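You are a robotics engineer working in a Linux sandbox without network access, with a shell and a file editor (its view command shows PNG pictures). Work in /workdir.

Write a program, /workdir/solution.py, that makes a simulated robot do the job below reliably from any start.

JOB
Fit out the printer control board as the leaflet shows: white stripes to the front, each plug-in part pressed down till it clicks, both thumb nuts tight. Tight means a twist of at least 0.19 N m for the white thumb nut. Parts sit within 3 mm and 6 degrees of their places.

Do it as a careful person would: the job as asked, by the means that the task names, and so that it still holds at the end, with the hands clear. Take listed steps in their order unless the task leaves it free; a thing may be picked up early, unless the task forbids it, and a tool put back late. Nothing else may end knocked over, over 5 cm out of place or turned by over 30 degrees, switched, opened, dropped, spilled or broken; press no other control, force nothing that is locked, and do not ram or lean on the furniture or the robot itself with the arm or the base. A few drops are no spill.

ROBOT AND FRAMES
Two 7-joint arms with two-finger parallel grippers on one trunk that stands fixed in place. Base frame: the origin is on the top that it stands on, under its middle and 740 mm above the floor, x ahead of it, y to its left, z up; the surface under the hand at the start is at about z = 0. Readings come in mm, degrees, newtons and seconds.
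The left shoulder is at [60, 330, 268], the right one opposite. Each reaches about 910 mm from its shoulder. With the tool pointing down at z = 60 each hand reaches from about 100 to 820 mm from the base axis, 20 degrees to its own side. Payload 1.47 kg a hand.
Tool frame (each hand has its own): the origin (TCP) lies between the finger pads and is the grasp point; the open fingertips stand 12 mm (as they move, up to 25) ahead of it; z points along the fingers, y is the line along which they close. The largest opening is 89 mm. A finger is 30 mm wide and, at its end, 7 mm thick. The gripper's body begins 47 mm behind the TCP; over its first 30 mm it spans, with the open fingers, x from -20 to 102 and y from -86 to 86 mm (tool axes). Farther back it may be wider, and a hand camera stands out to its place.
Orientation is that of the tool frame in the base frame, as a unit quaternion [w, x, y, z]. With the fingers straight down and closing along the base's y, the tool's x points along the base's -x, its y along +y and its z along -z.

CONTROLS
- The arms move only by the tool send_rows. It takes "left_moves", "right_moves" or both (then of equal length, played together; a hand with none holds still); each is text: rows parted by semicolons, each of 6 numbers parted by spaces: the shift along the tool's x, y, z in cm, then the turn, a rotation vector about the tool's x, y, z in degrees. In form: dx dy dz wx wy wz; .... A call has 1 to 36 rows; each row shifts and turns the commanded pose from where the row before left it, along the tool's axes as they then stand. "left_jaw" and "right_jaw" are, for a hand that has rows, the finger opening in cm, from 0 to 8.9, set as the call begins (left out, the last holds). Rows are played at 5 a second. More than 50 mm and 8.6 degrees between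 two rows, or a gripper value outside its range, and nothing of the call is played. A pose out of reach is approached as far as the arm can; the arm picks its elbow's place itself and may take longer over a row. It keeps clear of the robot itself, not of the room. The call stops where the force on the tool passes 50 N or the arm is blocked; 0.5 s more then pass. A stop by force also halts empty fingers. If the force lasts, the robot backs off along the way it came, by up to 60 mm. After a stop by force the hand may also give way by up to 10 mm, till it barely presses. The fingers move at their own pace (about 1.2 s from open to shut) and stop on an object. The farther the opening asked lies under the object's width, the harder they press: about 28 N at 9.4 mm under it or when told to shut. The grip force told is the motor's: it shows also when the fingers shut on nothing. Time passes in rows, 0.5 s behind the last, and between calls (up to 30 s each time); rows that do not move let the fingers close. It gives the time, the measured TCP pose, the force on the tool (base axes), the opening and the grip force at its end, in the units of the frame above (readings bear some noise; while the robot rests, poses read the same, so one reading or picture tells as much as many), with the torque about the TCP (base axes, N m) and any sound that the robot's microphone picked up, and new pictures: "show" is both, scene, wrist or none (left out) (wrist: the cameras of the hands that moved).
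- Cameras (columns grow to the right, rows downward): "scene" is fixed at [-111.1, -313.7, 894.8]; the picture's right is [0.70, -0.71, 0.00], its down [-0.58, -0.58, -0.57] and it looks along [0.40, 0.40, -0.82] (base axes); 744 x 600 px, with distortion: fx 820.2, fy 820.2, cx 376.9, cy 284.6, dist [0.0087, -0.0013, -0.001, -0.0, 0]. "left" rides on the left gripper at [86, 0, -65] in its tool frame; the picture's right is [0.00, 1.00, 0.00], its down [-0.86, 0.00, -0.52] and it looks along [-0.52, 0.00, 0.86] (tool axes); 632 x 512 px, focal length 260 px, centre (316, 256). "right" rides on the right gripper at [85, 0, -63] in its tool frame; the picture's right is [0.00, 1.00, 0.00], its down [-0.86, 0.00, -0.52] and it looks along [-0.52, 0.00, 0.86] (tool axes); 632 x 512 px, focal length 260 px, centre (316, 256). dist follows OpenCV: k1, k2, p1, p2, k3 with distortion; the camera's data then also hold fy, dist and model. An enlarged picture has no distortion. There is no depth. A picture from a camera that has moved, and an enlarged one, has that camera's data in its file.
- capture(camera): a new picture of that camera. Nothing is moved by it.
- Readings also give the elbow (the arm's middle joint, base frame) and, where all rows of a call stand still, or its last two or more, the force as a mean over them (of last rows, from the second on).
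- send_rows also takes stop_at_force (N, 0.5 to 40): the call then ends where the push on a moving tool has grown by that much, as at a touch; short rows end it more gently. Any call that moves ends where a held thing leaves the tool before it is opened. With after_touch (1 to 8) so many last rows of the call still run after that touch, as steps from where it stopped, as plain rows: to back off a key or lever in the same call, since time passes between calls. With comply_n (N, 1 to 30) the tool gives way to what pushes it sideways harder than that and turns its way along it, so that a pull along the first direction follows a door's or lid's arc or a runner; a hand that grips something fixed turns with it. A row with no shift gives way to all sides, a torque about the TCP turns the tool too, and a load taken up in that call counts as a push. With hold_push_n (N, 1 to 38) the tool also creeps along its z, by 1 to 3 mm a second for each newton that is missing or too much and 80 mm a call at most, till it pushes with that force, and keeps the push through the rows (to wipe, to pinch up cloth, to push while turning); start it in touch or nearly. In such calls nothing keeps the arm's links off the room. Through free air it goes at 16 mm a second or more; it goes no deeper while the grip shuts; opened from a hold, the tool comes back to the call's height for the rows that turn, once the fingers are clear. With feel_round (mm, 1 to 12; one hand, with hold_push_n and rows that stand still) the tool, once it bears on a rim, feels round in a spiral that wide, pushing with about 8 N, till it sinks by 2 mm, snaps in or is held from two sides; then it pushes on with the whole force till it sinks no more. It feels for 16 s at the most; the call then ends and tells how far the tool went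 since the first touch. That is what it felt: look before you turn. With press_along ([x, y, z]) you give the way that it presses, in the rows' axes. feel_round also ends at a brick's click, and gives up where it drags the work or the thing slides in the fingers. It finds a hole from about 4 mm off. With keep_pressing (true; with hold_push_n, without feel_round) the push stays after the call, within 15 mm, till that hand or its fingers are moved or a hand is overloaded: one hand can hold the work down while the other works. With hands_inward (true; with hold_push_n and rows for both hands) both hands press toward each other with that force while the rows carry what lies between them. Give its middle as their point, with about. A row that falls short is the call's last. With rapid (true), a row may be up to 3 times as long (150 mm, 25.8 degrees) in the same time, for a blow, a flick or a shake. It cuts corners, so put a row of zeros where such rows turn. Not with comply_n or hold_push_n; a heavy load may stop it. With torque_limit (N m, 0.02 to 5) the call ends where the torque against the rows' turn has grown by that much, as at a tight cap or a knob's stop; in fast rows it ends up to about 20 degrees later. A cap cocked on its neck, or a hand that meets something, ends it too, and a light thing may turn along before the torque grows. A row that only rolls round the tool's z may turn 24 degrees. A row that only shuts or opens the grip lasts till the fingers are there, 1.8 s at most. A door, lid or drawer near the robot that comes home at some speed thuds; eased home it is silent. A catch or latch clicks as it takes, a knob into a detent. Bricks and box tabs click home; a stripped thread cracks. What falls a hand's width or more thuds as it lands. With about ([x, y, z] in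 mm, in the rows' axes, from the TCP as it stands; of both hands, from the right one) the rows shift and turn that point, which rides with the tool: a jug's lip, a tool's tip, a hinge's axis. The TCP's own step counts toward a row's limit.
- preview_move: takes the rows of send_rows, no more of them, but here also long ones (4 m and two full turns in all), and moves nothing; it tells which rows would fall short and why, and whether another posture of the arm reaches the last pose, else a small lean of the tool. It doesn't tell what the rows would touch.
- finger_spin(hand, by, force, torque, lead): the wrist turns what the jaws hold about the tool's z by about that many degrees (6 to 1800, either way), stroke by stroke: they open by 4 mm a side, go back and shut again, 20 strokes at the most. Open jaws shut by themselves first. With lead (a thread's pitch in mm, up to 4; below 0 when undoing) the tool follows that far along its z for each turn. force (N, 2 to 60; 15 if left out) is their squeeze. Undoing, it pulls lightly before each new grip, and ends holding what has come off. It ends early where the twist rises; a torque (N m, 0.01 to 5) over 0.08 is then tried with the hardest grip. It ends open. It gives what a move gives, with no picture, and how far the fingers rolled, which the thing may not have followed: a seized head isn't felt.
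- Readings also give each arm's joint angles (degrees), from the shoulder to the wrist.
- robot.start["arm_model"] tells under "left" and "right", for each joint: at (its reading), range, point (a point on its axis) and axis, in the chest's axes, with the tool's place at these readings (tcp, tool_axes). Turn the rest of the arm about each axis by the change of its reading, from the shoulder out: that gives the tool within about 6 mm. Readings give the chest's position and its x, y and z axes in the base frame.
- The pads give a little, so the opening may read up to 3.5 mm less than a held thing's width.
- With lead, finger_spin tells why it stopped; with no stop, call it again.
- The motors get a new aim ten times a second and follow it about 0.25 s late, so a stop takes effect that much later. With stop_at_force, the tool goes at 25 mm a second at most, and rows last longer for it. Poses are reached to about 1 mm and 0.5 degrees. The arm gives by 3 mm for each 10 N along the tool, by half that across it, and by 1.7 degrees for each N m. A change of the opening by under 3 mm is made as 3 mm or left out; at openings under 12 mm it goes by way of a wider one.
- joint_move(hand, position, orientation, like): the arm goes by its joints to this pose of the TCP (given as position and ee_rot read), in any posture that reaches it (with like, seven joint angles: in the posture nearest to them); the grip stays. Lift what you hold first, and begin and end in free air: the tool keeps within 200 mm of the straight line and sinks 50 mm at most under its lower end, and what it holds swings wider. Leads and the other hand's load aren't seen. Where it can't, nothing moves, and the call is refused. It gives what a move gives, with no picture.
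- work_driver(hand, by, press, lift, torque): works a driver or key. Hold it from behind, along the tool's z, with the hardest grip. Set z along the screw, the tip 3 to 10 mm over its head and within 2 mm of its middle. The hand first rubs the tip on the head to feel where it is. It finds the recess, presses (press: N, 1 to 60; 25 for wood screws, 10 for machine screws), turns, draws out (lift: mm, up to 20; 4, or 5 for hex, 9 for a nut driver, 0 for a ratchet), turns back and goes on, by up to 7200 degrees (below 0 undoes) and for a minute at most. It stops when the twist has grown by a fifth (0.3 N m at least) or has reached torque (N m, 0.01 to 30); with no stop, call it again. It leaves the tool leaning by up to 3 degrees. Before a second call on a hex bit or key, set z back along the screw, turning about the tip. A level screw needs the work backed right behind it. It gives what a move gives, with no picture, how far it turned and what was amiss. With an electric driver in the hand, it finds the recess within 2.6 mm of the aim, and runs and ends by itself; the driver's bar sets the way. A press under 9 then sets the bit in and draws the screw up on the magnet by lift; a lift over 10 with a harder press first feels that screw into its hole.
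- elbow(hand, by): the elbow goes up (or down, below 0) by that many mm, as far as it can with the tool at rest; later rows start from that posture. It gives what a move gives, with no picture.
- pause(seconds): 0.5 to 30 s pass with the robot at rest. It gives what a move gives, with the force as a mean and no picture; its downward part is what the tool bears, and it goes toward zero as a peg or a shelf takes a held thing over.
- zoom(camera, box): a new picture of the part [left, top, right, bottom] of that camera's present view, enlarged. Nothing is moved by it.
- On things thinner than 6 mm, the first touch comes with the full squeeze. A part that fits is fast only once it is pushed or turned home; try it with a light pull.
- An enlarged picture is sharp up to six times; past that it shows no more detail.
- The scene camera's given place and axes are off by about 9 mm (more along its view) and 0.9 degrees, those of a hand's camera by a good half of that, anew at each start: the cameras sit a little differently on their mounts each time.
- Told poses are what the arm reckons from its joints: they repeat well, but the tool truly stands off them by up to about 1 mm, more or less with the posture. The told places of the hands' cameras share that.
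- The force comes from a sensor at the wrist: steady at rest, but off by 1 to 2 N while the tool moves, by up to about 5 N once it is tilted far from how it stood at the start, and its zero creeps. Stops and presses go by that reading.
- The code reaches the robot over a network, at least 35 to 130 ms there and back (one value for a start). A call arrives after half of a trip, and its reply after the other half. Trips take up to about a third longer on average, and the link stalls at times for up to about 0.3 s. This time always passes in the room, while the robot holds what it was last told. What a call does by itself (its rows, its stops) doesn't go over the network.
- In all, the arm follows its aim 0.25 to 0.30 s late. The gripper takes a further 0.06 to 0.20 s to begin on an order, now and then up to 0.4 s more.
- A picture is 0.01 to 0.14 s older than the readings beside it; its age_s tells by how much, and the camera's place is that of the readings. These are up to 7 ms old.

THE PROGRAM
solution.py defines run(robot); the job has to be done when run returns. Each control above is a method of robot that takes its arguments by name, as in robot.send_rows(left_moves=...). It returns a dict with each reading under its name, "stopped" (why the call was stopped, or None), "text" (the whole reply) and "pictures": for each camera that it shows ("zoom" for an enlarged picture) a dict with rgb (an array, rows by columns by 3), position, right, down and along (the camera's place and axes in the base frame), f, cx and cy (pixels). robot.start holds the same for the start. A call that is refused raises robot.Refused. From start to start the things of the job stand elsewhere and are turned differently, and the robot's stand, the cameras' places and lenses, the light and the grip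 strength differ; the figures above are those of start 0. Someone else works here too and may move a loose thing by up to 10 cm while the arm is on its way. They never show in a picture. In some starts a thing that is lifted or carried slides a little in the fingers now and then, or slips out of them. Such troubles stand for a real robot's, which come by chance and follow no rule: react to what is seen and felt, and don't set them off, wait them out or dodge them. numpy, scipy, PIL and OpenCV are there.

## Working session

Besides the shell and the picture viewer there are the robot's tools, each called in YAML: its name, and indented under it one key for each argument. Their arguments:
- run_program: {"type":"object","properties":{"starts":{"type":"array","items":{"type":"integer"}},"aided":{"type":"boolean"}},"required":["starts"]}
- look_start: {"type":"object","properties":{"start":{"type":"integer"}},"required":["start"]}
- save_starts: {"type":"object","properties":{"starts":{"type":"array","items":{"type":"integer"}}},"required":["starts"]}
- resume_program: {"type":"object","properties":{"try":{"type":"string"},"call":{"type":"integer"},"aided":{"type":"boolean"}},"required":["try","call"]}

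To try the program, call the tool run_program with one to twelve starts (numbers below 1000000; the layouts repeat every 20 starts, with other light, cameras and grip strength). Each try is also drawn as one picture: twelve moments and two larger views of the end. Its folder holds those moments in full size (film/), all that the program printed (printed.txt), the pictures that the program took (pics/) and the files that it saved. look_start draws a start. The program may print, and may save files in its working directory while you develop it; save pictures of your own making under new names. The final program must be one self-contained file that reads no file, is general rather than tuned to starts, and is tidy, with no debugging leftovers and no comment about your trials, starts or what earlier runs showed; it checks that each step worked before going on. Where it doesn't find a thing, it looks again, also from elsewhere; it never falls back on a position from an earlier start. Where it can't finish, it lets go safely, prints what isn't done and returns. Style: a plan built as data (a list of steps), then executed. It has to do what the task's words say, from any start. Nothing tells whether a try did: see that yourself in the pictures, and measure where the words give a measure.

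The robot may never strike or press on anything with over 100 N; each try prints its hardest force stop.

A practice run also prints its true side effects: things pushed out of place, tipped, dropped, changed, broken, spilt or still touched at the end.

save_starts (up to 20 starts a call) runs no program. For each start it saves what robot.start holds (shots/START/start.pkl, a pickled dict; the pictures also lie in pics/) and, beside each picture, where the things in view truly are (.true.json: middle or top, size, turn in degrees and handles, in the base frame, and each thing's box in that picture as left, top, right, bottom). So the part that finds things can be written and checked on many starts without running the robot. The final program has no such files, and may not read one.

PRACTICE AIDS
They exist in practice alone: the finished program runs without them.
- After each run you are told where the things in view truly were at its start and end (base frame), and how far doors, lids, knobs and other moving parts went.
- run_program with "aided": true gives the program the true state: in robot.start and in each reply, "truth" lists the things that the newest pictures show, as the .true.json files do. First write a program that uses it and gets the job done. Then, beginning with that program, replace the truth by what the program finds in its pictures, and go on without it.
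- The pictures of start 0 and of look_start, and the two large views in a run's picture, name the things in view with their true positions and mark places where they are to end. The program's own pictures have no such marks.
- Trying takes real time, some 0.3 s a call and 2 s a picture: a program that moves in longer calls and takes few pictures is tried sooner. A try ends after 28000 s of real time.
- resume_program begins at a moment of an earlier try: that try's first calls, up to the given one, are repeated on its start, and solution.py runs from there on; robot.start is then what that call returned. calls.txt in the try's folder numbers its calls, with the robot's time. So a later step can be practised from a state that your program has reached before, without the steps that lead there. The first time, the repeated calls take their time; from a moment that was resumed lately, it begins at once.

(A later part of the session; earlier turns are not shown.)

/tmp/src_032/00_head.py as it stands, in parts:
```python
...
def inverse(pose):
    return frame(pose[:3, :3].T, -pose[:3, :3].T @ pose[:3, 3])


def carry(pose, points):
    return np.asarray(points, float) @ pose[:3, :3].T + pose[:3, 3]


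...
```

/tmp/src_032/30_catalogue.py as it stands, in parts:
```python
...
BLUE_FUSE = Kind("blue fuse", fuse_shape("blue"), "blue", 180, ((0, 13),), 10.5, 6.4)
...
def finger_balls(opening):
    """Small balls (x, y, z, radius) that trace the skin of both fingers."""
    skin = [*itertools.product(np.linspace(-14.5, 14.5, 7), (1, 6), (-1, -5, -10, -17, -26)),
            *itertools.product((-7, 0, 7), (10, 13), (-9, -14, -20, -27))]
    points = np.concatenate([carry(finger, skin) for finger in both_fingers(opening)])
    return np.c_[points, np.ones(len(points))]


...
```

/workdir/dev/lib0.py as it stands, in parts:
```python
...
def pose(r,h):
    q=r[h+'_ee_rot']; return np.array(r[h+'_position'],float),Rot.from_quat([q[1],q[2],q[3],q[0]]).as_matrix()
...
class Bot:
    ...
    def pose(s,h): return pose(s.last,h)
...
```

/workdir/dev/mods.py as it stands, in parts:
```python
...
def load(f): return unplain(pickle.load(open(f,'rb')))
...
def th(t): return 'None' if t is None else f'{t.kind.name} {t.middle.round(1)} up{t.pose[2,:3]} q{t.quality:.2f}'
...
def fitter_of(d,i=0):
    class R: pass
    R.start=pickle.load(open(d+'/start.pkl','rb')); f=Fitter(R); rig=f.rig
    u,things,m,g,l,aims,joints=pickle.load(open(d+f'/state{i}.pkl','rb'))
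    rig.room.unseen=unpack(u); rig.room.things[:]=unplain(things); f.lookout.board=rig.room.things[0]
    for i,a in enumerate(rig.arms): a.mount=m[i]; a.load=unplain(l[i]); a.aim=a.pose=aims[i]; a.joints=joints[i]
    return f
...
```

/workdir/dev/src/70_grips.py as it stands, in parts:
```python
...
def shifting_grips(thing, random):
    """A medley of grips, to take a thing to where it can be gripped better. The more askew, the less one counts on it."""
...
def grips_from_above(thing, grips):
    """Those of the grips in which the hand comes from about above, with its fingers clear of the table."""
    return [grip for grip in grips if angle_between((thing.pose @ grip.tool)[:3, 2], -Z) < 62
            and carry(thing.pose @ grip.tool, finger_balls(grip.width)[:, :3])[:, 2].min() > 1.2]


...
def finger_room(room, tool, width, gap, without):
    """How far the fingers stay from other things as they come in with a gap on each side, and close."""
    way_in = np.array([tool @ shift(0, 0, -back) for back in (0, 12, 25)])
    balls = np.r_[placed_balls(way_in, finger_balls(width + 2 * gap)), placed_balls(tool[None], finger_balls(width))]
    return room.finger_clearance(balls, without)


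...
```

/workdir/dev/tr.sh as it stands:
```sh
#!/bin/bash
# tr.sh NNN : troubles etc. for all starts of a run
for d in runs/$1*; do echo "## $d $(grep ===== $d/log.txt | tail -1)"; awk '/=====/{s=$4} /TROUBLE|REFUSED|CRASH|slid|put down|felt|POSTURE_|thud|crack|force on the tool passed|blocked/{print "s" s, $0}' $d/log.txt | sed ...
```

run_program:
  starts: [28,29,30,31,32,33]

```text
start 28: the program ran to its end; ended at 1383 s after 757 calls; force stops 0; side effects: none; picture: runs/044_start28/film.png
truly, at the start (base frame, mm): orange fan bridge middle [389.0, -32.0, 8.0], turned -93.0 degrees; green motor driver middle [427.0, 298.0, 7.0], turned -86.0 degrees; green motor driver middle [133.0, 192.0, 7.0], turned 68.0 degrees; green motor driver middle [388.0, 170.0, 7.0], turned 3.0 degrees; purple motor driver middle [138.0, 248.0, 7.0], turned -154.0 degrees; purple motor driver middle [167.0, 109.0, 7.0], turned -167.0 degrees; blue radio module middle [247.0, 166.0, 7.0], turned -166.0 degrees; blue fuse middle [365.0, -230.0, 3.0], turned -169.0 degrees; wide terminal block middle [27.0, -92.0, 6.0], turned -142.0 degrees; narrow terminal block middle [175.0, -15.0, 6.0], turned -63.0 degrees; white thumb nut middle [317.0, -123.0, 8.0], turned 105.0 degrees; white thumb nut middle [300.0, -222.0, 8.0], turned 28.0 degrees; leaflet middle [584.0, 30.0, 133.0], turned -90.0 degrees; teal filament spool middle [315.0, 385.0, 84.0], turned 0.0 degrees; white plug holder middle [240.0, -170.0, 5.0], turned -90.0 degrees; grey spool chock middle [315.0, 385.0, 11.0], turned -90.0 degrees
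truly, at the end (base frame, mm): orange fan bridge middle [325.0, 30.0, 54.0], turned -90.0 degrees; blue radio module middle [278.0, -30.0, 23.0], turned -90.0 degrees; red fuse middle [278.0, 93.0, 24.0], turned 90.0 degrees; blue fuse middle [278.0, 64.0, 24.0], turned 90.0 degrees; wide terminal block middle [278.0, 33.0, 25.0], turned -90.0 degrees; narrow terminal block middle [278.0, 6.0, 25.0], turned -90.0 degrees; white thumb nut middle [325.0, 120.0, 58.0], turned 110.0 degrees; white thumb nut middle [325.0, -60.0, 58.0], turned 20.0 degrees; teal filament spool middle [315.0, 385.0, 84.0], turned 0.0 degrees; black thumb nut middle [240.0, -488.0, 64.0], turned -90.0 degrees; small white gear middle [281.0, -550.0, 67.0], turned 0.0 degrees; big white gear middle [240.0, -550.0, 69.0], turned -90.0 degrees; green bearing cover middle [240.0, -550.0, 51.0], turned -90.0 degrees; new drive shaft middle [240.0, -550.0, 50.0], turned -90.0 degrees; clogged drive shaft middle [255.0, -380.0, 39.0], turned -90.0 degrees; leaflet middle [534.0, -550.0, 133.0], turned -90.0 degrees
The board is fitted out.

start 29: the program ran to its end; ended at 1355 s after 771 calls; force stops 0; side effects: none; picture: runs/044_start29/film.png
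truly, at the start (base frame, mm): orange fan bridge middle [263.0, 83.0, 8.0], turned 58.0 degrees; green motor driver middle [395.0, 158.0, 7.0], turned -166.0 degrees; green motor driver middle [466.0, 11.0, 7.0], turned 12.0 degrees; green motor driver middle [369.0, 248.0, 7.0], turned 122.0 degrees; purple motor driver middle [457.0, 77.0, 7.0], turned 33.0 degrees; purple motor driver middle [453.0, -125.0, 7.0], turned -132.0 degrees; blue radio module middle [534.0, 229.0, 7.0], turned 4.0 degrees; red fuse middle [388.0, -325.0, 3.0], turned 71.0 degrees; blue fuse middle [490.0, -213.0, 3.0], turned -176.0 degrees; wide terminal block middle [200.0, -50.0, 6.0], turned -82.0 degrees; narrow terminal block middle [492.0, -57.0, 6.0], turned 130.0 degrees; white thumb nut middle [369.0, -196.0, 8.0], turned -78.0 degrees; white thumb nut middle [429.0, -220.0, 8.0], turned -55.0 degrees; teal filament spool middle [365.0, 335.0, 84.0], turned 0.0 degrees; leaflet middle [634.0, -20.0, 133.0], turned -90.0 degrees; grey spool chock middle [365.0, 335.0, 11.0], turned -90.0 degrees
truly, at the end (base frame, mm): orange fan bridge middle [374.0, -20.0, 54.0], turned 90.0 degrees; green motor driver middle [375.0, 8.0, 27.0], turned -90.0 degrees; green motor driver middle [375.0, 36.0, 27.0], turned -90.0 degrees; green motor driver middle [375.0, -20.0, 27.0], turned -90.0 degrees; purple motor driver middle [375.0, -48.0, 27.0], turned -90.0 degrees; blue radio module middle [328.0, -80.0, 22.0], turned -90.0 degrees; red fuse middle [328.0, 43.0, 24.0], turned 90.0 degrees; blue fuse middle [328.0, 13.0, 24.0], turned -90.0 degrees; wide terminal block middle [328.0, -17.0, 25.0], turned -90.0 degrees; narrow terminal block middle [328.0, -44.0, 25.0], turned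 -90.0 degrees; white thumb nut middle [375.0, 70.0, 58.0], turned -67.0 degrees; white thumb nut middle [375.0, -110.0, 58.0], turned -68.0 degrees; teal filament spool middle [365.0, 335.0, 84.0], turned 0.0 degrees; black thumb nut middle [290.0, -538.0, 64.0], turned -90.0 degrees; small white gear middle [331.0, -600.0, 67.0], turned 0.0 degrees; big white gear middle [290.0, -600.0, 69.0], turned -90.0 degrees
The board is fitted out.

start 30: the program ran to its end; ended at 1321 s after 739 calls; force stops 0; side effects: none; picture: runs/044_start30/film.png
truly, at the start (base frame, mm): orange fan bridge middle [467.0, 9.0, 8.0], turned -79.0 degrees; green motor driver middle [257.0, 114.0, 7.0], turned -116.0 degrees; green motor driver middle [211.0, -46.0, 7.0], turned -174.0 degrees; green motor driver middle [195.0, 209.0, 7.0], turned 175.0 degrees; purple motor driver middle [489.0, 240.0, 7.0], turned -148.0 degrees; purple motor driver middle [297.0, 164.0, 7.0], turned -92.0 degrees; blue radio module middle [419.0, 173.0, 7.0], turned 108.0 degrees; red fuse middle [251.0, -17.0, 3.0], turned -89.0 degrees; blue fuse middle [425.0, -300.0, 3.0], turned 34.0 degrees; wide terminal block middle [132.0, -211.0, 6.0], turned -169.0 degrees; narrow terminal block middle [262.0, 18.0, 6.0], turned 165.0 degrees; white thumb nut middle [450.0, -156.0, 8.0], turned -67.0 degrees; white thumb nut middle [381.0, -156.0, 8.0], turned -99.0 degrees; leaflet middle [634.0, 30.0, 133.0], turned -90.0 degrees; teal filament spool middle [365.0, 385.0, 84.0], turned 0.0 degrees; grey spool chock middle [365.0, 385.0, 11.0], turned -90.0 degrees
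truly, at the end (base frame, mm): orange fan bridge middle [375.0, 30.0, 54.0], turned -90.0 degrees; green motor driver middle [375.0, 86.0, 27.0], turned -90.0 degrees; purple motor driver middle [375.0, -26.0, 27.0], turned -90.0 degrees; purple motor driver middle [375.0, 2.0, 27.0], turned -90.0 degrees; blue radio module middle [328.0, -30.0, 23.0], turned -91.0 degrees; red fuse middle [328.0, 94.0, 24.0], turned 90.0 degrees; blue fuse middle [328.0, 64.0, 24.0], turned 90.0 degrees; wide terminal block middle [328.0, 33.0, 25.0], turned -90.0 degrees; narrow terminal block middle [328.0, 6.0, 25.0], turned -90.0 degrees; white thumb nut middle [375.0, -60.0, 58.0], turned -69.0 degrees; white thumb nut middle [375.0, 120.0, 58.0], turned -69.0 degrees; teal filament spool middle [365.0, 385.0, 84.0], turned 0.0 degrees; black thumb nut middle [290.0, -488.0, 64.0], turned -90.0 degrees; small white gear middle [331.0, -550.0, 67.0], turned 0.0 degrees; big white gear middle [290.0, -550.0, 69.0], turned -90.0 degrees; green bearing cover middle [290.0, -550.0, 51.0], turned -90.0 degrees
The board is fitted out.

start 31: the program ran to its end; ended at 7142 s after 3631 calls; force stops 0; side effects: none; picture: runs/044_start31/film.png
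truly, at the start (base frame, mm): orange fan bridge middle [425.0, 30.0, 8.0], turned -90.0 degrees; green motor driver middle [373.0, 187.0, 7.0], turned 55.0 degrees; green motor driver middle [177.0, -50.0, 7.0], turned 155.0 degrees; green motor driver middle [328.0, 264.0, 7.0], turned 36.0 degrees; purple motor driver middle [124.0, 98.0, 7.0], turned 77.0 degrees; purple motor driver middle [440.0, -109.0, 7.0], turned 62.0 degrees; blue radio module middle [302.0, 190.0, 7.0], turned -110.0 degrees; red fuse middle [171.0, -127.0, 3.0], turned 37.0 degrees; blue fuse middle [228.0, -14.0, 3.0], turned -172.0 degrees; wide terminal block middle [164.0, -240.0, 6.0], turned -20.0 degrees; narrow terminal block middle [218.0, -296.0, 6.0], turned 124.0 degrees; white thumb nut middle [348.0, -131.0, 8.0], turned 77.0 degrees; white thumb nut middle [420.0, -191.0, 8.0], turned 130.0 degrees; leaflet middle [580.0, 48.0, 133.0], turned -89.0 degrees; teal filament spool middle [315.0, 385.0, 84.0], turned 0.0 degrees; white plug holder middle [240.0, -170.0, 5.0], turned -90.0 degrees
truly, at the end (base frame, mm): orange fan bridge middle [425.0, 30.0, 8.0], turned -90.0 degrees; green motor driver middle [325.0, 30.0, 27.0], turned -90.0 degrees; green motor driver middle [325.0, 86.0, 27.0], turned -90.0 degrees; green motor driver middle [325.0, 58.0, 27.0], turned -90.0 degrees; purple motor driver middle [325.0, -26.0, 27.0], turned -90.0 degrees; purple motor driver middle [325.0, 2.0, 27.0], turned -90.0 degrees; blue radio module middle [302.0, 190.0, 7.0], turned -110.0 degrees; red fuse middle [278.0, 94.0, 24.0], turned 90.0 degrees; blue fuse middle [302.0, 71.0, 15.0], turned 102.0 degrees; wide terminal block middle [164.0, -240.0, 6.0], turned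 -20.0 degrees; narrow terminal block middle [218.0, -296.0, 6.0], turned 124.0 degrees; white thumb nut middle [348.0, -131.0, 8.0], turned 77.0 degrees; white thumb nut middle [420.0, -191.0, 8.0], turned 130.0 degrees; teal filament spool middle [315.0, 385.0, 84.0], turned 0.0 degrees; black thumb nut middle [240.0, -488.0, 64.0], turned -90.0 degrees; small white gear middle [281.0, -550.0, 67.0], turned 0.0 degrees
Stopped: there is no room for the fingers at the blue fuse.
Not done: plug blue fuse (15 A); plug wide terminal block (POWER); plug narrow terminal block (BED); plug radio module (front right); lay fan bridge (both studs); lay thumb nut (left stud); tighten thumb nut (left stud); lay thumb nut (right stud); tighten thumb nut (right stud).

start 32: the program ran to its end; ended at 1531 s after 838 calls; force stops 0; side effects: none; picture: runs/044_start32/film.png
truly, at the start (base frame, mm): orange fan bridge middle [419.0, -145.0, 8.0], turned 85.0 degrees; green motor driver middle [109.0, 96.0, 7.0], turned -169.0 degrees; green motor driver middle [308.0, 229.0, 7.0], turned 41.0 degrees; green motor driver middle [431.0, 0.0, 7.0], turned 170.0 degrees; purple motor driver middle [161.0, 151.0, 7.0], turned 145.0 degrees; purple motor driver middle [286.0, 280.0, 7.0], turned -2.0 degrees; blue radio module middle [205.0, 10.0, 7.0], turned -112.0 degrees; red fuse middle [168.0, -166.0, 3.0], turned 114.0 degrees; blue fuse middle [163.0, 99.0, 3.0], turned -46.0 degrees; wide terminal block middle [347.0, -311.0, 6.0], turned 89.0 degrees; narrow terminal block middle [131.0, 10.0, 6.0], turned -103.0 degrees; white thumb nut middle [235.0, -50.0, 8.0], turned -149.0 degrees; white thumb nut middle [341.0, -211.0, 8.0], turned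 -80.0 degrees; leaflet middle [584.0, 30.0, 133.0], turned -90.0 degrees; clogged drive shaft middle [255.0, -380.0, 39.0], turned -90.0 degrees; black thumb nut middle [240.0, -488.0, 64.0], turned -90.0 degrees
truly, at the end (base frame, mm): orange fan bridge middle [325.0, 30.0, 54.0], turned 90.0 degrees; green motor driver middle [325.0, 86.0, 27.0], turned -90.0 degrees; green motor driver middle [325.0, 30.0, 27.0], turned -90.0 degrees; purple motor driver middle [325.0, 2.0, 27.0], turned -90.0 degrees; purple motor driver middle [325.0, -26.0, 27.0], turned -90.0 degrees; blue radio module middle [278.0, -30.0, 22.0], turned -90.0 degrees; red fuse middle [278.0, 94.0, 24.0], turned 90.0 degrees; blue fuse middle [278.0, 64.0, 24.0], turned 90.0 degrees; wide terminal block middle [278.0, 33.0, 25.0], turned -90.0 degrees; narrow terminal block middle [278.0, 6.0, 25.0], turned -90.0 degrees; white thumb nut middle [325.0, -60.0, 58.0], turned -157.0 degrees; white thumb nut middle [325.0, 120.0, 58.0], turned -71.0 degrees; teal filament spool middle [315.0, 385.0, 84.0], turned 0.0 degrees; black thumb nut middle [240.0, -488.0, 64.0], turned -90.0 degrees; small white gear middle [281.0, -550.0, 67.0], turned 0.0 degrees; big white gear middle [240.0, -550.0, 69.0], turned -90.0 degrees
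The board is fitted out.

start 33: the program ran to its end; ended at 2121 s after 1127 calls; force stops 0; side effects: none; picture: runs/044_start33/film.png
truly, at the start (base frame, mm): orange fan bridge middle [435.0, -27.0, 8.0], turned -90.0 degrees; green motor driver middle [235.0, -36.0, 7.0], turned 55.0 degrees; green motor driver middle [438.0, 173.0, 7.0], turned -20.0 degrees; green motor driver middle [279.0, 139.0, 7.0], turned 85.0 degrees; purple motor driver middle [234.0, -80.0, 7.0], turned -12.0 degrees; purple motor driver middle [177.0, -59.0, 7.0], turned -85.0 degrees; blue radio module middle [345.0, 230.0, 7.0], turned -103.0 degrees; red fuse middle [388.0, -214.0, 3.0], turned -99.0 degrees; blue fuse middle [122.0, 45.0, 3.0], turned 161.0 degrees; wide terminal block middle [432.0, -211.0, 6.0], turned 124.0 degrees; narrow terminal block middle [368.0, -35.0, 6.0], turned -109.0 degrees; white thumb nut middle [322.0, -175.0, 8.0], turned -164.0 degrees; white thumb nut middle [397.0, -292.0, 8.0], turned -139.0 degrees; teal filament spool middle [315.0, 335.0, 84.0], turned 0.0 degrees; white plug holder middle [240.0, -220.0, 5.0], turned -90.0 degrees; leaflet middle [571.0, -25.0, 133.0], turned -90.0 degrees
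truly, at the end (base frame, mm): orange fan bridge middle [324.0, -20.0, 54.0], turned -90.0 degrees; blue radio module middle [278.0, -80.0, 23.0], turned -90.0 degrees; red fuse middle [278.0, 43.0, 24.0], turned 90.0 degrees; blue fuse middle [278.0, 14.0, 24.0], turned -90.0 degrees; wide terminal block middle [278.0, -17.0, 25.0], turned -90.0 degrees; narrow terminal block middle [278.0, -44.0, 25.0], turned -90.0 degrees; white thumb nut middle [325.0, -110.0, 58.0], turned 172.0 degrees; white thumb nut middle [325.0, 70.0, 58.0], turned -96.0 degrees; teal filament spool middle [315.0, 335.0, 84.0], turned 0.0 degrees; black thumb nut middle [240.0, -538.0, 64.0], turned -90.0 degrees; small white gear middle [281.0, -600.0, 67.0], turned 0.0 degrees; big white gear middle [240.0, -600.0, 69.0], turned -90.0 degrees; clogged drive shaft middle [255.0, -430.0, 39.0], turned -90.0 degrees; green bearing cover middle [240.0, -600.0, 51.0], turned -90.0 degrees; new drive shaft middle [240.0, -600.0, 50.0], turned -90.0 degrees; orange shaft holder middle [255.0, -430.0, 8.0], turned -90.0 degrees
The board is fitted out.
```

```bash
cd /workdir; bash dev/tr.sh 044 120 | grep -v "slid?\|felt" | cut -c1-100 | head -80
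```

```text
## runs/044_start28 [756 1380s] ===== 15 END cpu 174 real 1029
s3 [285 404s] put down right [327.76 232.76 9.81]
## runs/044_start29 [767 1352s] ===== 15 END cpu 166 real 1007
s1 [199 254s] TROUBLE the green driver has slid in the fingers
s2 [241 318s] put down right [427.76 167.24 9.81]
s3 [330 428s] TROUBLE the purple driver has slid in the fingers
s5 [411 545s] REFUSED joint_move it found no way there; nothing moved left [2 -48 24 140 48 74 70] [
s5 [415 549s] REFUSED joint_move it found no way there; nothing moved left [3 -57 56 158 94 54 39] [
s5 [417 551s] REFUSED joint_move it found no way there; nothing moved left [4 -61 58 161 98 52 36] [
s5 [417 551s] TROUBLE the left arm's moves were refused
s9 [617 844s] put down left [195. -100. 0.3]
## runs/044_start30 [738 1318s] ===== 15 END cpu 187 real 1051
s7 [477 667s] put down left [195. -86.65 6.54]
s10 [622 850s] TROUBLE the fan bridge has slid in the fingers
## runs/044_start31 [423 580s] ===== 6 blue fuse cpu 112 real 529
s3 [269 340s] put down right [387.24 217.24 9.81]
s6 [476 672s] TROUBLE the blue fuse slipped out of the fingers
s6 [757 1233s] TROUBLE there is no room for the fingers at the blue fuse
s6 [990 1637s] TROUBLE there is no room for the fingers at the blue fuse
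s6 [1225 2102s] TROUBLE there is no room for the fingers at the blue fuse
s6 [1464 2618s] TROUBLE there is no room for the fingers at the blue fuse
s6 [1701 3091s] TROUBLE there is no room for the fingers at the blue fuse
s6 [1934 3558s] TROUBLE there is no room for the fingers at the blue fuse
s6 [1982 3679s] TROUBLE there is no room for the fingers at the blue fuse
s6 [2185 4073s] TROUBLE there is no room for the fingers at the blue fuse
s6 [2196 4099s] TROUBLE there is no room for the fingers at the blue fuse
s6 [2448 4584s] TROUBLE there is no room for the fingers at the blue fuse
s6 [2723 5133s] TROUBLE there is no room for the fingers at the blue fuse
s6 [2734 5157s] TROUBLE there is no room for the fingers at the blue fuse
s6 [2791 5304s] TROUBLE there is no room for the fingers at the blue fuse
s6 [2994 5673s] TROUBLE there is no room for the fingers at the blue fuse
s6 [3004 5699s] TROUBLE there is no room for the fingers at the blue fuse
s6 [3080 5920s] TROUBLE there is no room for the fingers at the blue fuse
s6 [3302 6398s] TROUBLE there is no room for the fingers at the blue fuse
s6 [3312 6422s] TROUBLE there is no room for the fingers at the blue fuse
s6 [3629 7137s] TROUBLE there is no room for the fingers at the blue fuse
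## runs/044_start32 [837 1528s] ===== 15 END cpu 222 real 1178
s1 [190 264s] put down left [370. 235.98 9.81]
s4 [375 516s] put down right [259.02 225. 9.81]
s5 [440 605s] TROUBLE the fingers did not get a proper hold of the red fuse
s5 [446 612s] TROUBLE the red fuse does not lie where and as it did
s8 [616 887s] put down right [281.65 225.01 6.25]
## runs/044_start33 [1125 2118s] ===== 15 END cpu 443 real 1662
s0 [139 195s] TROUBLE the fingers did not get a proper hold of the green driver
s0 [196 290s] put down left [387.24 192.24 9.81]
s1 [272 427s] TROUBLE the fingers did not get a proper hold of the green driver
s1 [320 532s] put down left [245. 164.02 9.81]
s1 [368 604s] TROUBLE the green driver has slid in the fingers
s3 [475 757s] TROUBLE the purple driver has slid in the fingers
s6 [657 1061s] reply joint_move stopped (left hand): the held thing left the tool; the commanded pos
s6 [657 1061s] TROUBLE the blue fuse slipped out of the fingers
s7 [747 1203s] TROUBLE the wide terminal block has slid in the fingers
s8 [790 1300s] put down right [170. 113.35 8.18]
s8 [836 1368s] TROUBLE the narrow terminal block lies askew in the fingers
s8 [838 1383s] put down left [345.01 174.99 0.3]
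s8 [865 1417s] TROUBLE the narrow terminal block lies askew in the fingers
s8 [867 1432s] put down left [345.01 174.99 0.3]
s8 [870 1437s] TROUBLE the narrow terminal block slipped out of the fingers
s8 [888 1469s] put down right [245.01 174.99 0.3]
s9 [940 1544s] put down left [345. 175. 0.3]
s10 [1007 1658s] TROUBLE the fan bridge lies askew in the fingers
s10 [1008 1662s] TROUBLE the fan bridge slipped out of the fingers
```

```bash
cd /workdir && sed -n '/===== 6/,/^\[757/p' runs/044_start31/log.txt | sed 's/np.float64//g; s/  */ /g' | cut -c1-130 | grep -E "blue fuse|TROUBLE|pick|meet|closed|load|above|in\?|felt" | head -40; grep "blue fuse \[" runs/044_start31/log.txt | sed 's/  */ /g' | tail -8
```

```text
[423 580s] ===== 6 blue fuse cpu 112 real 529
[430 590s] rec 102 3 [228. -14.] -> blue fuse [227.9 -14.3 2.6] up[-0. 1. -0.] q0.84
[435 600s] rec 103 3 [228. -14.] -> blue fuse [228.6 -14.8 2.6] up[-0. 1. 0.] q0.80
[447 628s] rec 104 1 [184. -30.] -> blue fuse [182.1 -31.2 2.6] up[-0. 1. 0.] q0.97
[452 636s] rec 105 2 [182. -31.] -> blue fuse [183.4 -30.9 2.6] up[-0. 1. 0.] q0.90
[452 636s] pick left [ 0. 23.2 -5. 69.28 69.28 -69.28] [19. 13.] 6
[455 642s] closed 18.9 [-0.1 0.4 0.7] [-0.37 -0.43 0.2 -0.17 0.15 0.28]
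[457 644s] load 107 [-0. 0.83 0.16 4.45 0. -0. ] [ 0.14 -0.3 -0.19] 0.66
[457 644s] meet 1.4 [ 385.33 -103.82 88.62] [-0.26 -0.72 -0.64] 2.5 0
[465 656s] load 109 [ 0. -0.9 -0.27 -3.9 -0. 0. ] [ 0.07 -0.26 -0.21] [-0.87 -0.15 -0.28] 0.9
[468 662s] closed 5.1 5.2 [0.2 0.4 0.3] [0.5 0.4 0.8] [-0.04 -0.17 0.11 -0.09 -0.1 -0.11]
[472 665s] load 110 [ 0.46 0. 0.2 -0. 0.24 0. ] [-0.05 0.25 0.12] [0.01 0.29 0.54] 0.79
[476 672s] TROUBLE the blue fuse slipped out of the fingers
[484 680s] rec 113 1 [301. 70.] -> blue fuse [302. 70.8 14.4] up[-0.02 1. -0.03] q0.86
[488 689s] rec 114 2 [302. 71.] -> blue fuse [300.9 70.7 17.8] up[ 0.01 1. -0.01] q0.80
[493 701s] rec 115 3 [301. 71.] -> blue fuse [301.9 70.9 13.9] up[ 0. 1. -0.04] q0.73
[498 713s] rec 116 3 [302. 71.] -> blue fuse [302.4 71. 14.1] up[ 0.01 1. -0.02] q0.73
[503 727s] rec 117 3 [302. 71.] -> blue fuse [301.7 70.6 14.7] up[ 0.01 1. -0.05] q0.61
[503 727s] rec 118 1 [302. 71.] -> blue fuse [301. 69.4 12.2] up[ 0.01 1. -0.02] q0.87
[504 727s] rec 119 1 [298. 67.] -> blue fuse [301.2 69.8 12.8] up[ 0.01 1. -0.03] q0.85
[510 749s] rec 121 1 [301. 70.] -> blue fuse [301.8 70.3 14.5] up[-0.01 1. -0.02] q0.72
[514 760s] rec 122 2 [302. 70.] -> blue fuse [301. 70.5 17. ] up[ 0. 1. -0.01] q0.78
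[519 774s] rec 123 3 [301. 71.] -> blue fuse [301.7 70.6 14. ] up[-0. 1. -0.03] q0.75
[524 788s] rec 124 3 [302. 71.] -> blue fuse [302.2 70.6 13.9] up[ 0.01 1. -0.01] q0.75
[529 802s] rec 125 3 [302. 71.] -> blue fuse [301.5 70.4 14.1] up[ 0.01 1. -0.04] q0.65
[536 820s] rec 126 3 [301. 70.] -> blue fuse [302.1 70.6 14.3] up[-0. 1. -0.02] q0.62
[536 820s] rec 127 1 [301. 70.] -> blue fuse [302.2 70.6 14.1] up[-0.01 1. -0.02] q0.67
[541 839s] rec 129 2 [302. 71.] -> blue fuse [301.5 70.9 14.9] up[-0.01 1. -0.02] q0.60
[541 839s] rec 130 1 [302. 71.] -> blue fuse [301.7 70.8 14.3] up[-0.02 1. -0.03] q0.71
[548 857s] rec 133 2 [302. 71.] -> blue fuse [301.8 70.5 14.1] up[-0. 1. -0.04] q0.68
[554 872s] rec 135 3 [302. 71.] -> blue fuse [302.1 70.4 13.4] up[-0. 1. -0.02] q0.78
[561 890s] rec 137 3 [302. 70.] -> blue fuse [301.7 70.2 13.7] up[-0. 1. -0.02] q0.63
[561 890s] rec 138 1 [302. 70.] -> blue fuse [301.3 69.3 12. ] up[ 0.01 1. -0.01] q0.82
[567 909s] rec 140 2 [301. 69.] -> blue fuse [301.8 69.8 13.9] up[-0. 1. -0.02] q0.62
[567 909s] rec 141 1 [301. 69.] -> blue fuse [301.5 70. 14.4] up[-0. 1. -0.01] q0.90
[572 924s] rec 143 2 [301. 70.] -> blue fuse [302.2 70.4 13.9] up[-0. 1. -0.01] q0.86
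[579 939s] rec 146 3 [302. 70.] -> blue fuse [301.7 70.4 14.2] up[ 0.01 1. -0.02] q0.71
[585 957s] rec 148 3 [302. 70.] -> blue fuse [302.2 70.5 14.2] up[ 0.01 1. -0.01] q0.75
[591 973s] rec 150 3 [302. 71.] -> blue fuse [301.2 70.4 14.2] up[ 0.01 1. -0.02] q0.66
[597 988s] rec 152 3 [301. 70.] -> blue fuse [301.8 70.4 14.3] up[-0. 1. -0.01] q0.64
[3539 7021s] rec 166 3 [302. 70.] -> blue fuse [300.5 68.3 15.8] up[ 0. 1. -0.02] q0.60
[3539 7021s] rec 166 1 [302. 70.] -> blue fuse [299.9 68.6 14.2] up[ 0.02 1. -0.01] q0.68
[3542 7033s] rec 166 2 [300. 69.] -> blue fuse [300.5 71.7 19.5] up[-0. 1. -0.02] q0.33
[3542 7033s] rec 166 1 [300. 69.] -> blue fuse [302.7 73.3 14.6] up[-0. 1. -0.02] q0.67
[3563 7061s] rec 167 2 [303. 73.] -> blue fuse [303.6 70.5 13.9] up[-0. 1. -0.01] q0.46
[3563 7061s] rec 168 1 [303. 73.] -> blue fuse [303.7 70.6 14.3] up[-0.01 1. 0. ] q0.66
[3573 7081s] rec 168 2 [304. 71.] -> blue fuse [302.6 69.5 12.6] up[0.01 1. 0. ] q0.93
[3575 7081s] rec 168 1 [301. 68.] -> blue fuse [300.4 72.9 22. ] up[-0.05 1. -0.03] q0.79
```

```bash
cd /workdir && cat > dev/t21.py <<'E'
import sys; sys.path.insert(0,'/workdir/dev')
from mods import *
f=fitter_of('runs/044_start31',6); rig=f.rig; r=f.room
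t=load('runs/044_start31/dump/125_rec.pkl')[1]; r.things=[x for x in r.things if x.kind is not BLUE_FUSE]+[t]; print(th(t), carry(inverse(f.lookout.board.pose),t.middle))
for k in range(3):
    G=shifting_grips(t,rig.random); G2=grips_from_above(t,G); R=np.array([[finger_room(r,t.pose@g.tool,g.width,gap,[t]) for gap in (3,2)] for g in G2])
    print(len(G),len(G2),np.sort(R[:,0])[-5:],np.sort(R[:,1])[-5:])
    for i in np.argsort(-R[:,0])[:3]: T=t.pose@G2[i].tool; print('   ',T[:3,2],T[:3,1],round(G2[i].contact,1),round(G2[i].width,1),carry(T,finger_balls(G2[i].width)[:,:3])[:,2].min())
E
python3 dev/t21.py; python3 dev/show.py 044_start31 118 125; cat dev/src/10_solids.py | sed -n 45,96p
```

```text
blue fuse [301.5  70.4  14.1] up[ 0.01  1.   -0.04] q0.65 [-40.77  -3.34  14.86]
122 121 [-1.77 -1.76 -1.75 -0.92 -0.68] [-1.22 -1.2  -1.15 -0.74 -0.12]
    [-0.28  0.01 -0.96] [-0.04 -1.   -0.  ] 3.4 21.5 13.635879706885337
    [ 0.79  0.22 -0.57] [ 0.18 -0.98 -0.12] 2.1 19.9 14.039142216864732
    [-0.54 -0.12 -0.83] [ 0.21 -0.98  0.01] 4.3 19.0 14.78218330221669
133 133 [-1.93 -1.88 -1.67 -1.62 -1.48] [-1.65 -1.48 -1.42 -1.29 -1.11]
    [-0.27 -0.04 -0.96] [ 0.02 -1.    0.04] 2.4 21.3 13.70607621247948
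    [-0.5  -0.12 -0.86] [ 0.21 -0.98  0.01] 7.9 19.0 13.93947792039194
    [ 0.85 -0.18 -0.49] [-0.18 -0.98  0.06] 0.8 22.8 14.450802489476732
156 153 [-1.78 -1.71 -1.42 -1.28 -0.75] [-1.12 -1.08 -1.05 -0.77 -0.75]
    [-0.66 -0.02 -0.75] [ 0.03 -1.    0.01] 2.9 21.0 13.810889740157013
    [-0.03  0.26 -0.96] [-0.08  0.96  0.27] 2.3 21.2 13.436343096140117
    [ 0.18 -0.1  -0.98] [0.96 0.23 0.15] 2.6 13.4 13.918357504733944
def moved(pose, solid, **changes):
    return solid._replace(corners=carry(pose, solid.corners), **changes)


class Shape:
    """A union of convex solids, with their planes and edges."""

    def __init__(self, solids):
        self.solids = list(solids)
        self.corners = np.concatenate([s.corners for s in self.solids])
        self.low, self.high = self.corners.min(0), self.corners.max(0)
        self.middle = (self.low + self.high) / 2
        self.radius = np.linalg.norm(self.corners - self.middle, axis=1).max()
        self.paints = np.array([s.paint for s in self.solids])
        planes, edges, self.first_planes = [], [], []
        for index, solid in enumerate(self.solids):
            foot, top = np.split(solid.corners, 2)
            count, up = len(foot), unit(top[0] - foot[0])
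            sides = unit(np.cross(np.roll(foot, -1, 0) - foot, up))
            ups = np.tile(up, (count, 1))
            self.first_planes.append(sum(map(len, planes)))
            planes.append(np.c_[np.r_[sides, [up, -up]], np.r_[(sides * foot).sum(1), up @ top[0], -up @ foot[0]]])
            for group in ((foot, np.roll(foot, -1, 0), sides, -ups), (top, np.roll(top, -1, 0), sides, ups),
                          (foot, top, sides, np.roll(sides, 1, 0))):
                edges.append(np.c_[np.hstack(group), np.tile((index, solid.bevel, solid.traced), (count, 1))])
        self.planes, edges = np.concatenate(planes), np.concatenate(edges)
        edges = edges[edges[:, 14] > 0]
        self.start, self.end, self.face, self.other_face = np.split(edges[:, :12], 4, axis=1)
        self.owner, self.bevel = edges[:, 12].astype(int), edges[:, 13]

    def cast(self, eye, rays, grow=0.0):
        """The depth at which each ray enters the shape (inf: never), and the solid it enters."""
        slope = (self.planes[:, :3] @ rays.T).astype(np.float32)
        slope[np.abs(slope) < 1e-9] = 1e-9
        depth = (self.planes[:, 3] + grow - self.planes[:, :3] @ eye).astype(np.float32)[:, None] / slope
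        entry = np.maximum.reduceat(np.where(slope < 0, depth, -np.inf), self.first_planes)
        leave = np.minimum.reduceat(np.where(slope > 0, depth, np.inf), self.first_planes)
        entry[(entry >= leave) | (entry <= 0)] = np.inf
        return entry.min(0), entry.argmin(0)

    def distance(self, points):
        """A lower bound on the distance of each point from the shape; below zero inside."""
        batches = np.array_split(points, len(points) // 2000 + 1)
        return np.concatenate([np.maximum.reduceat(self.planes[:, :3] @ batch.T - self.planes[:, 3:], self.first_planes).min(0)
                               for batch in batches])

    def edge_points(self, edges, shares, outward):
        """Points on edges, set on the bevel where its surface faces outward."""
        a, b = self.face[edges], self.other_face[edges]
        sharp = self.start[edges] + shares[:, None] * (self.end - self.start)[edges]
        return sharp + self.bevel[edges, None] * (outward - (a + b) / (1 + (a * b).sum(1))[:, None])
```

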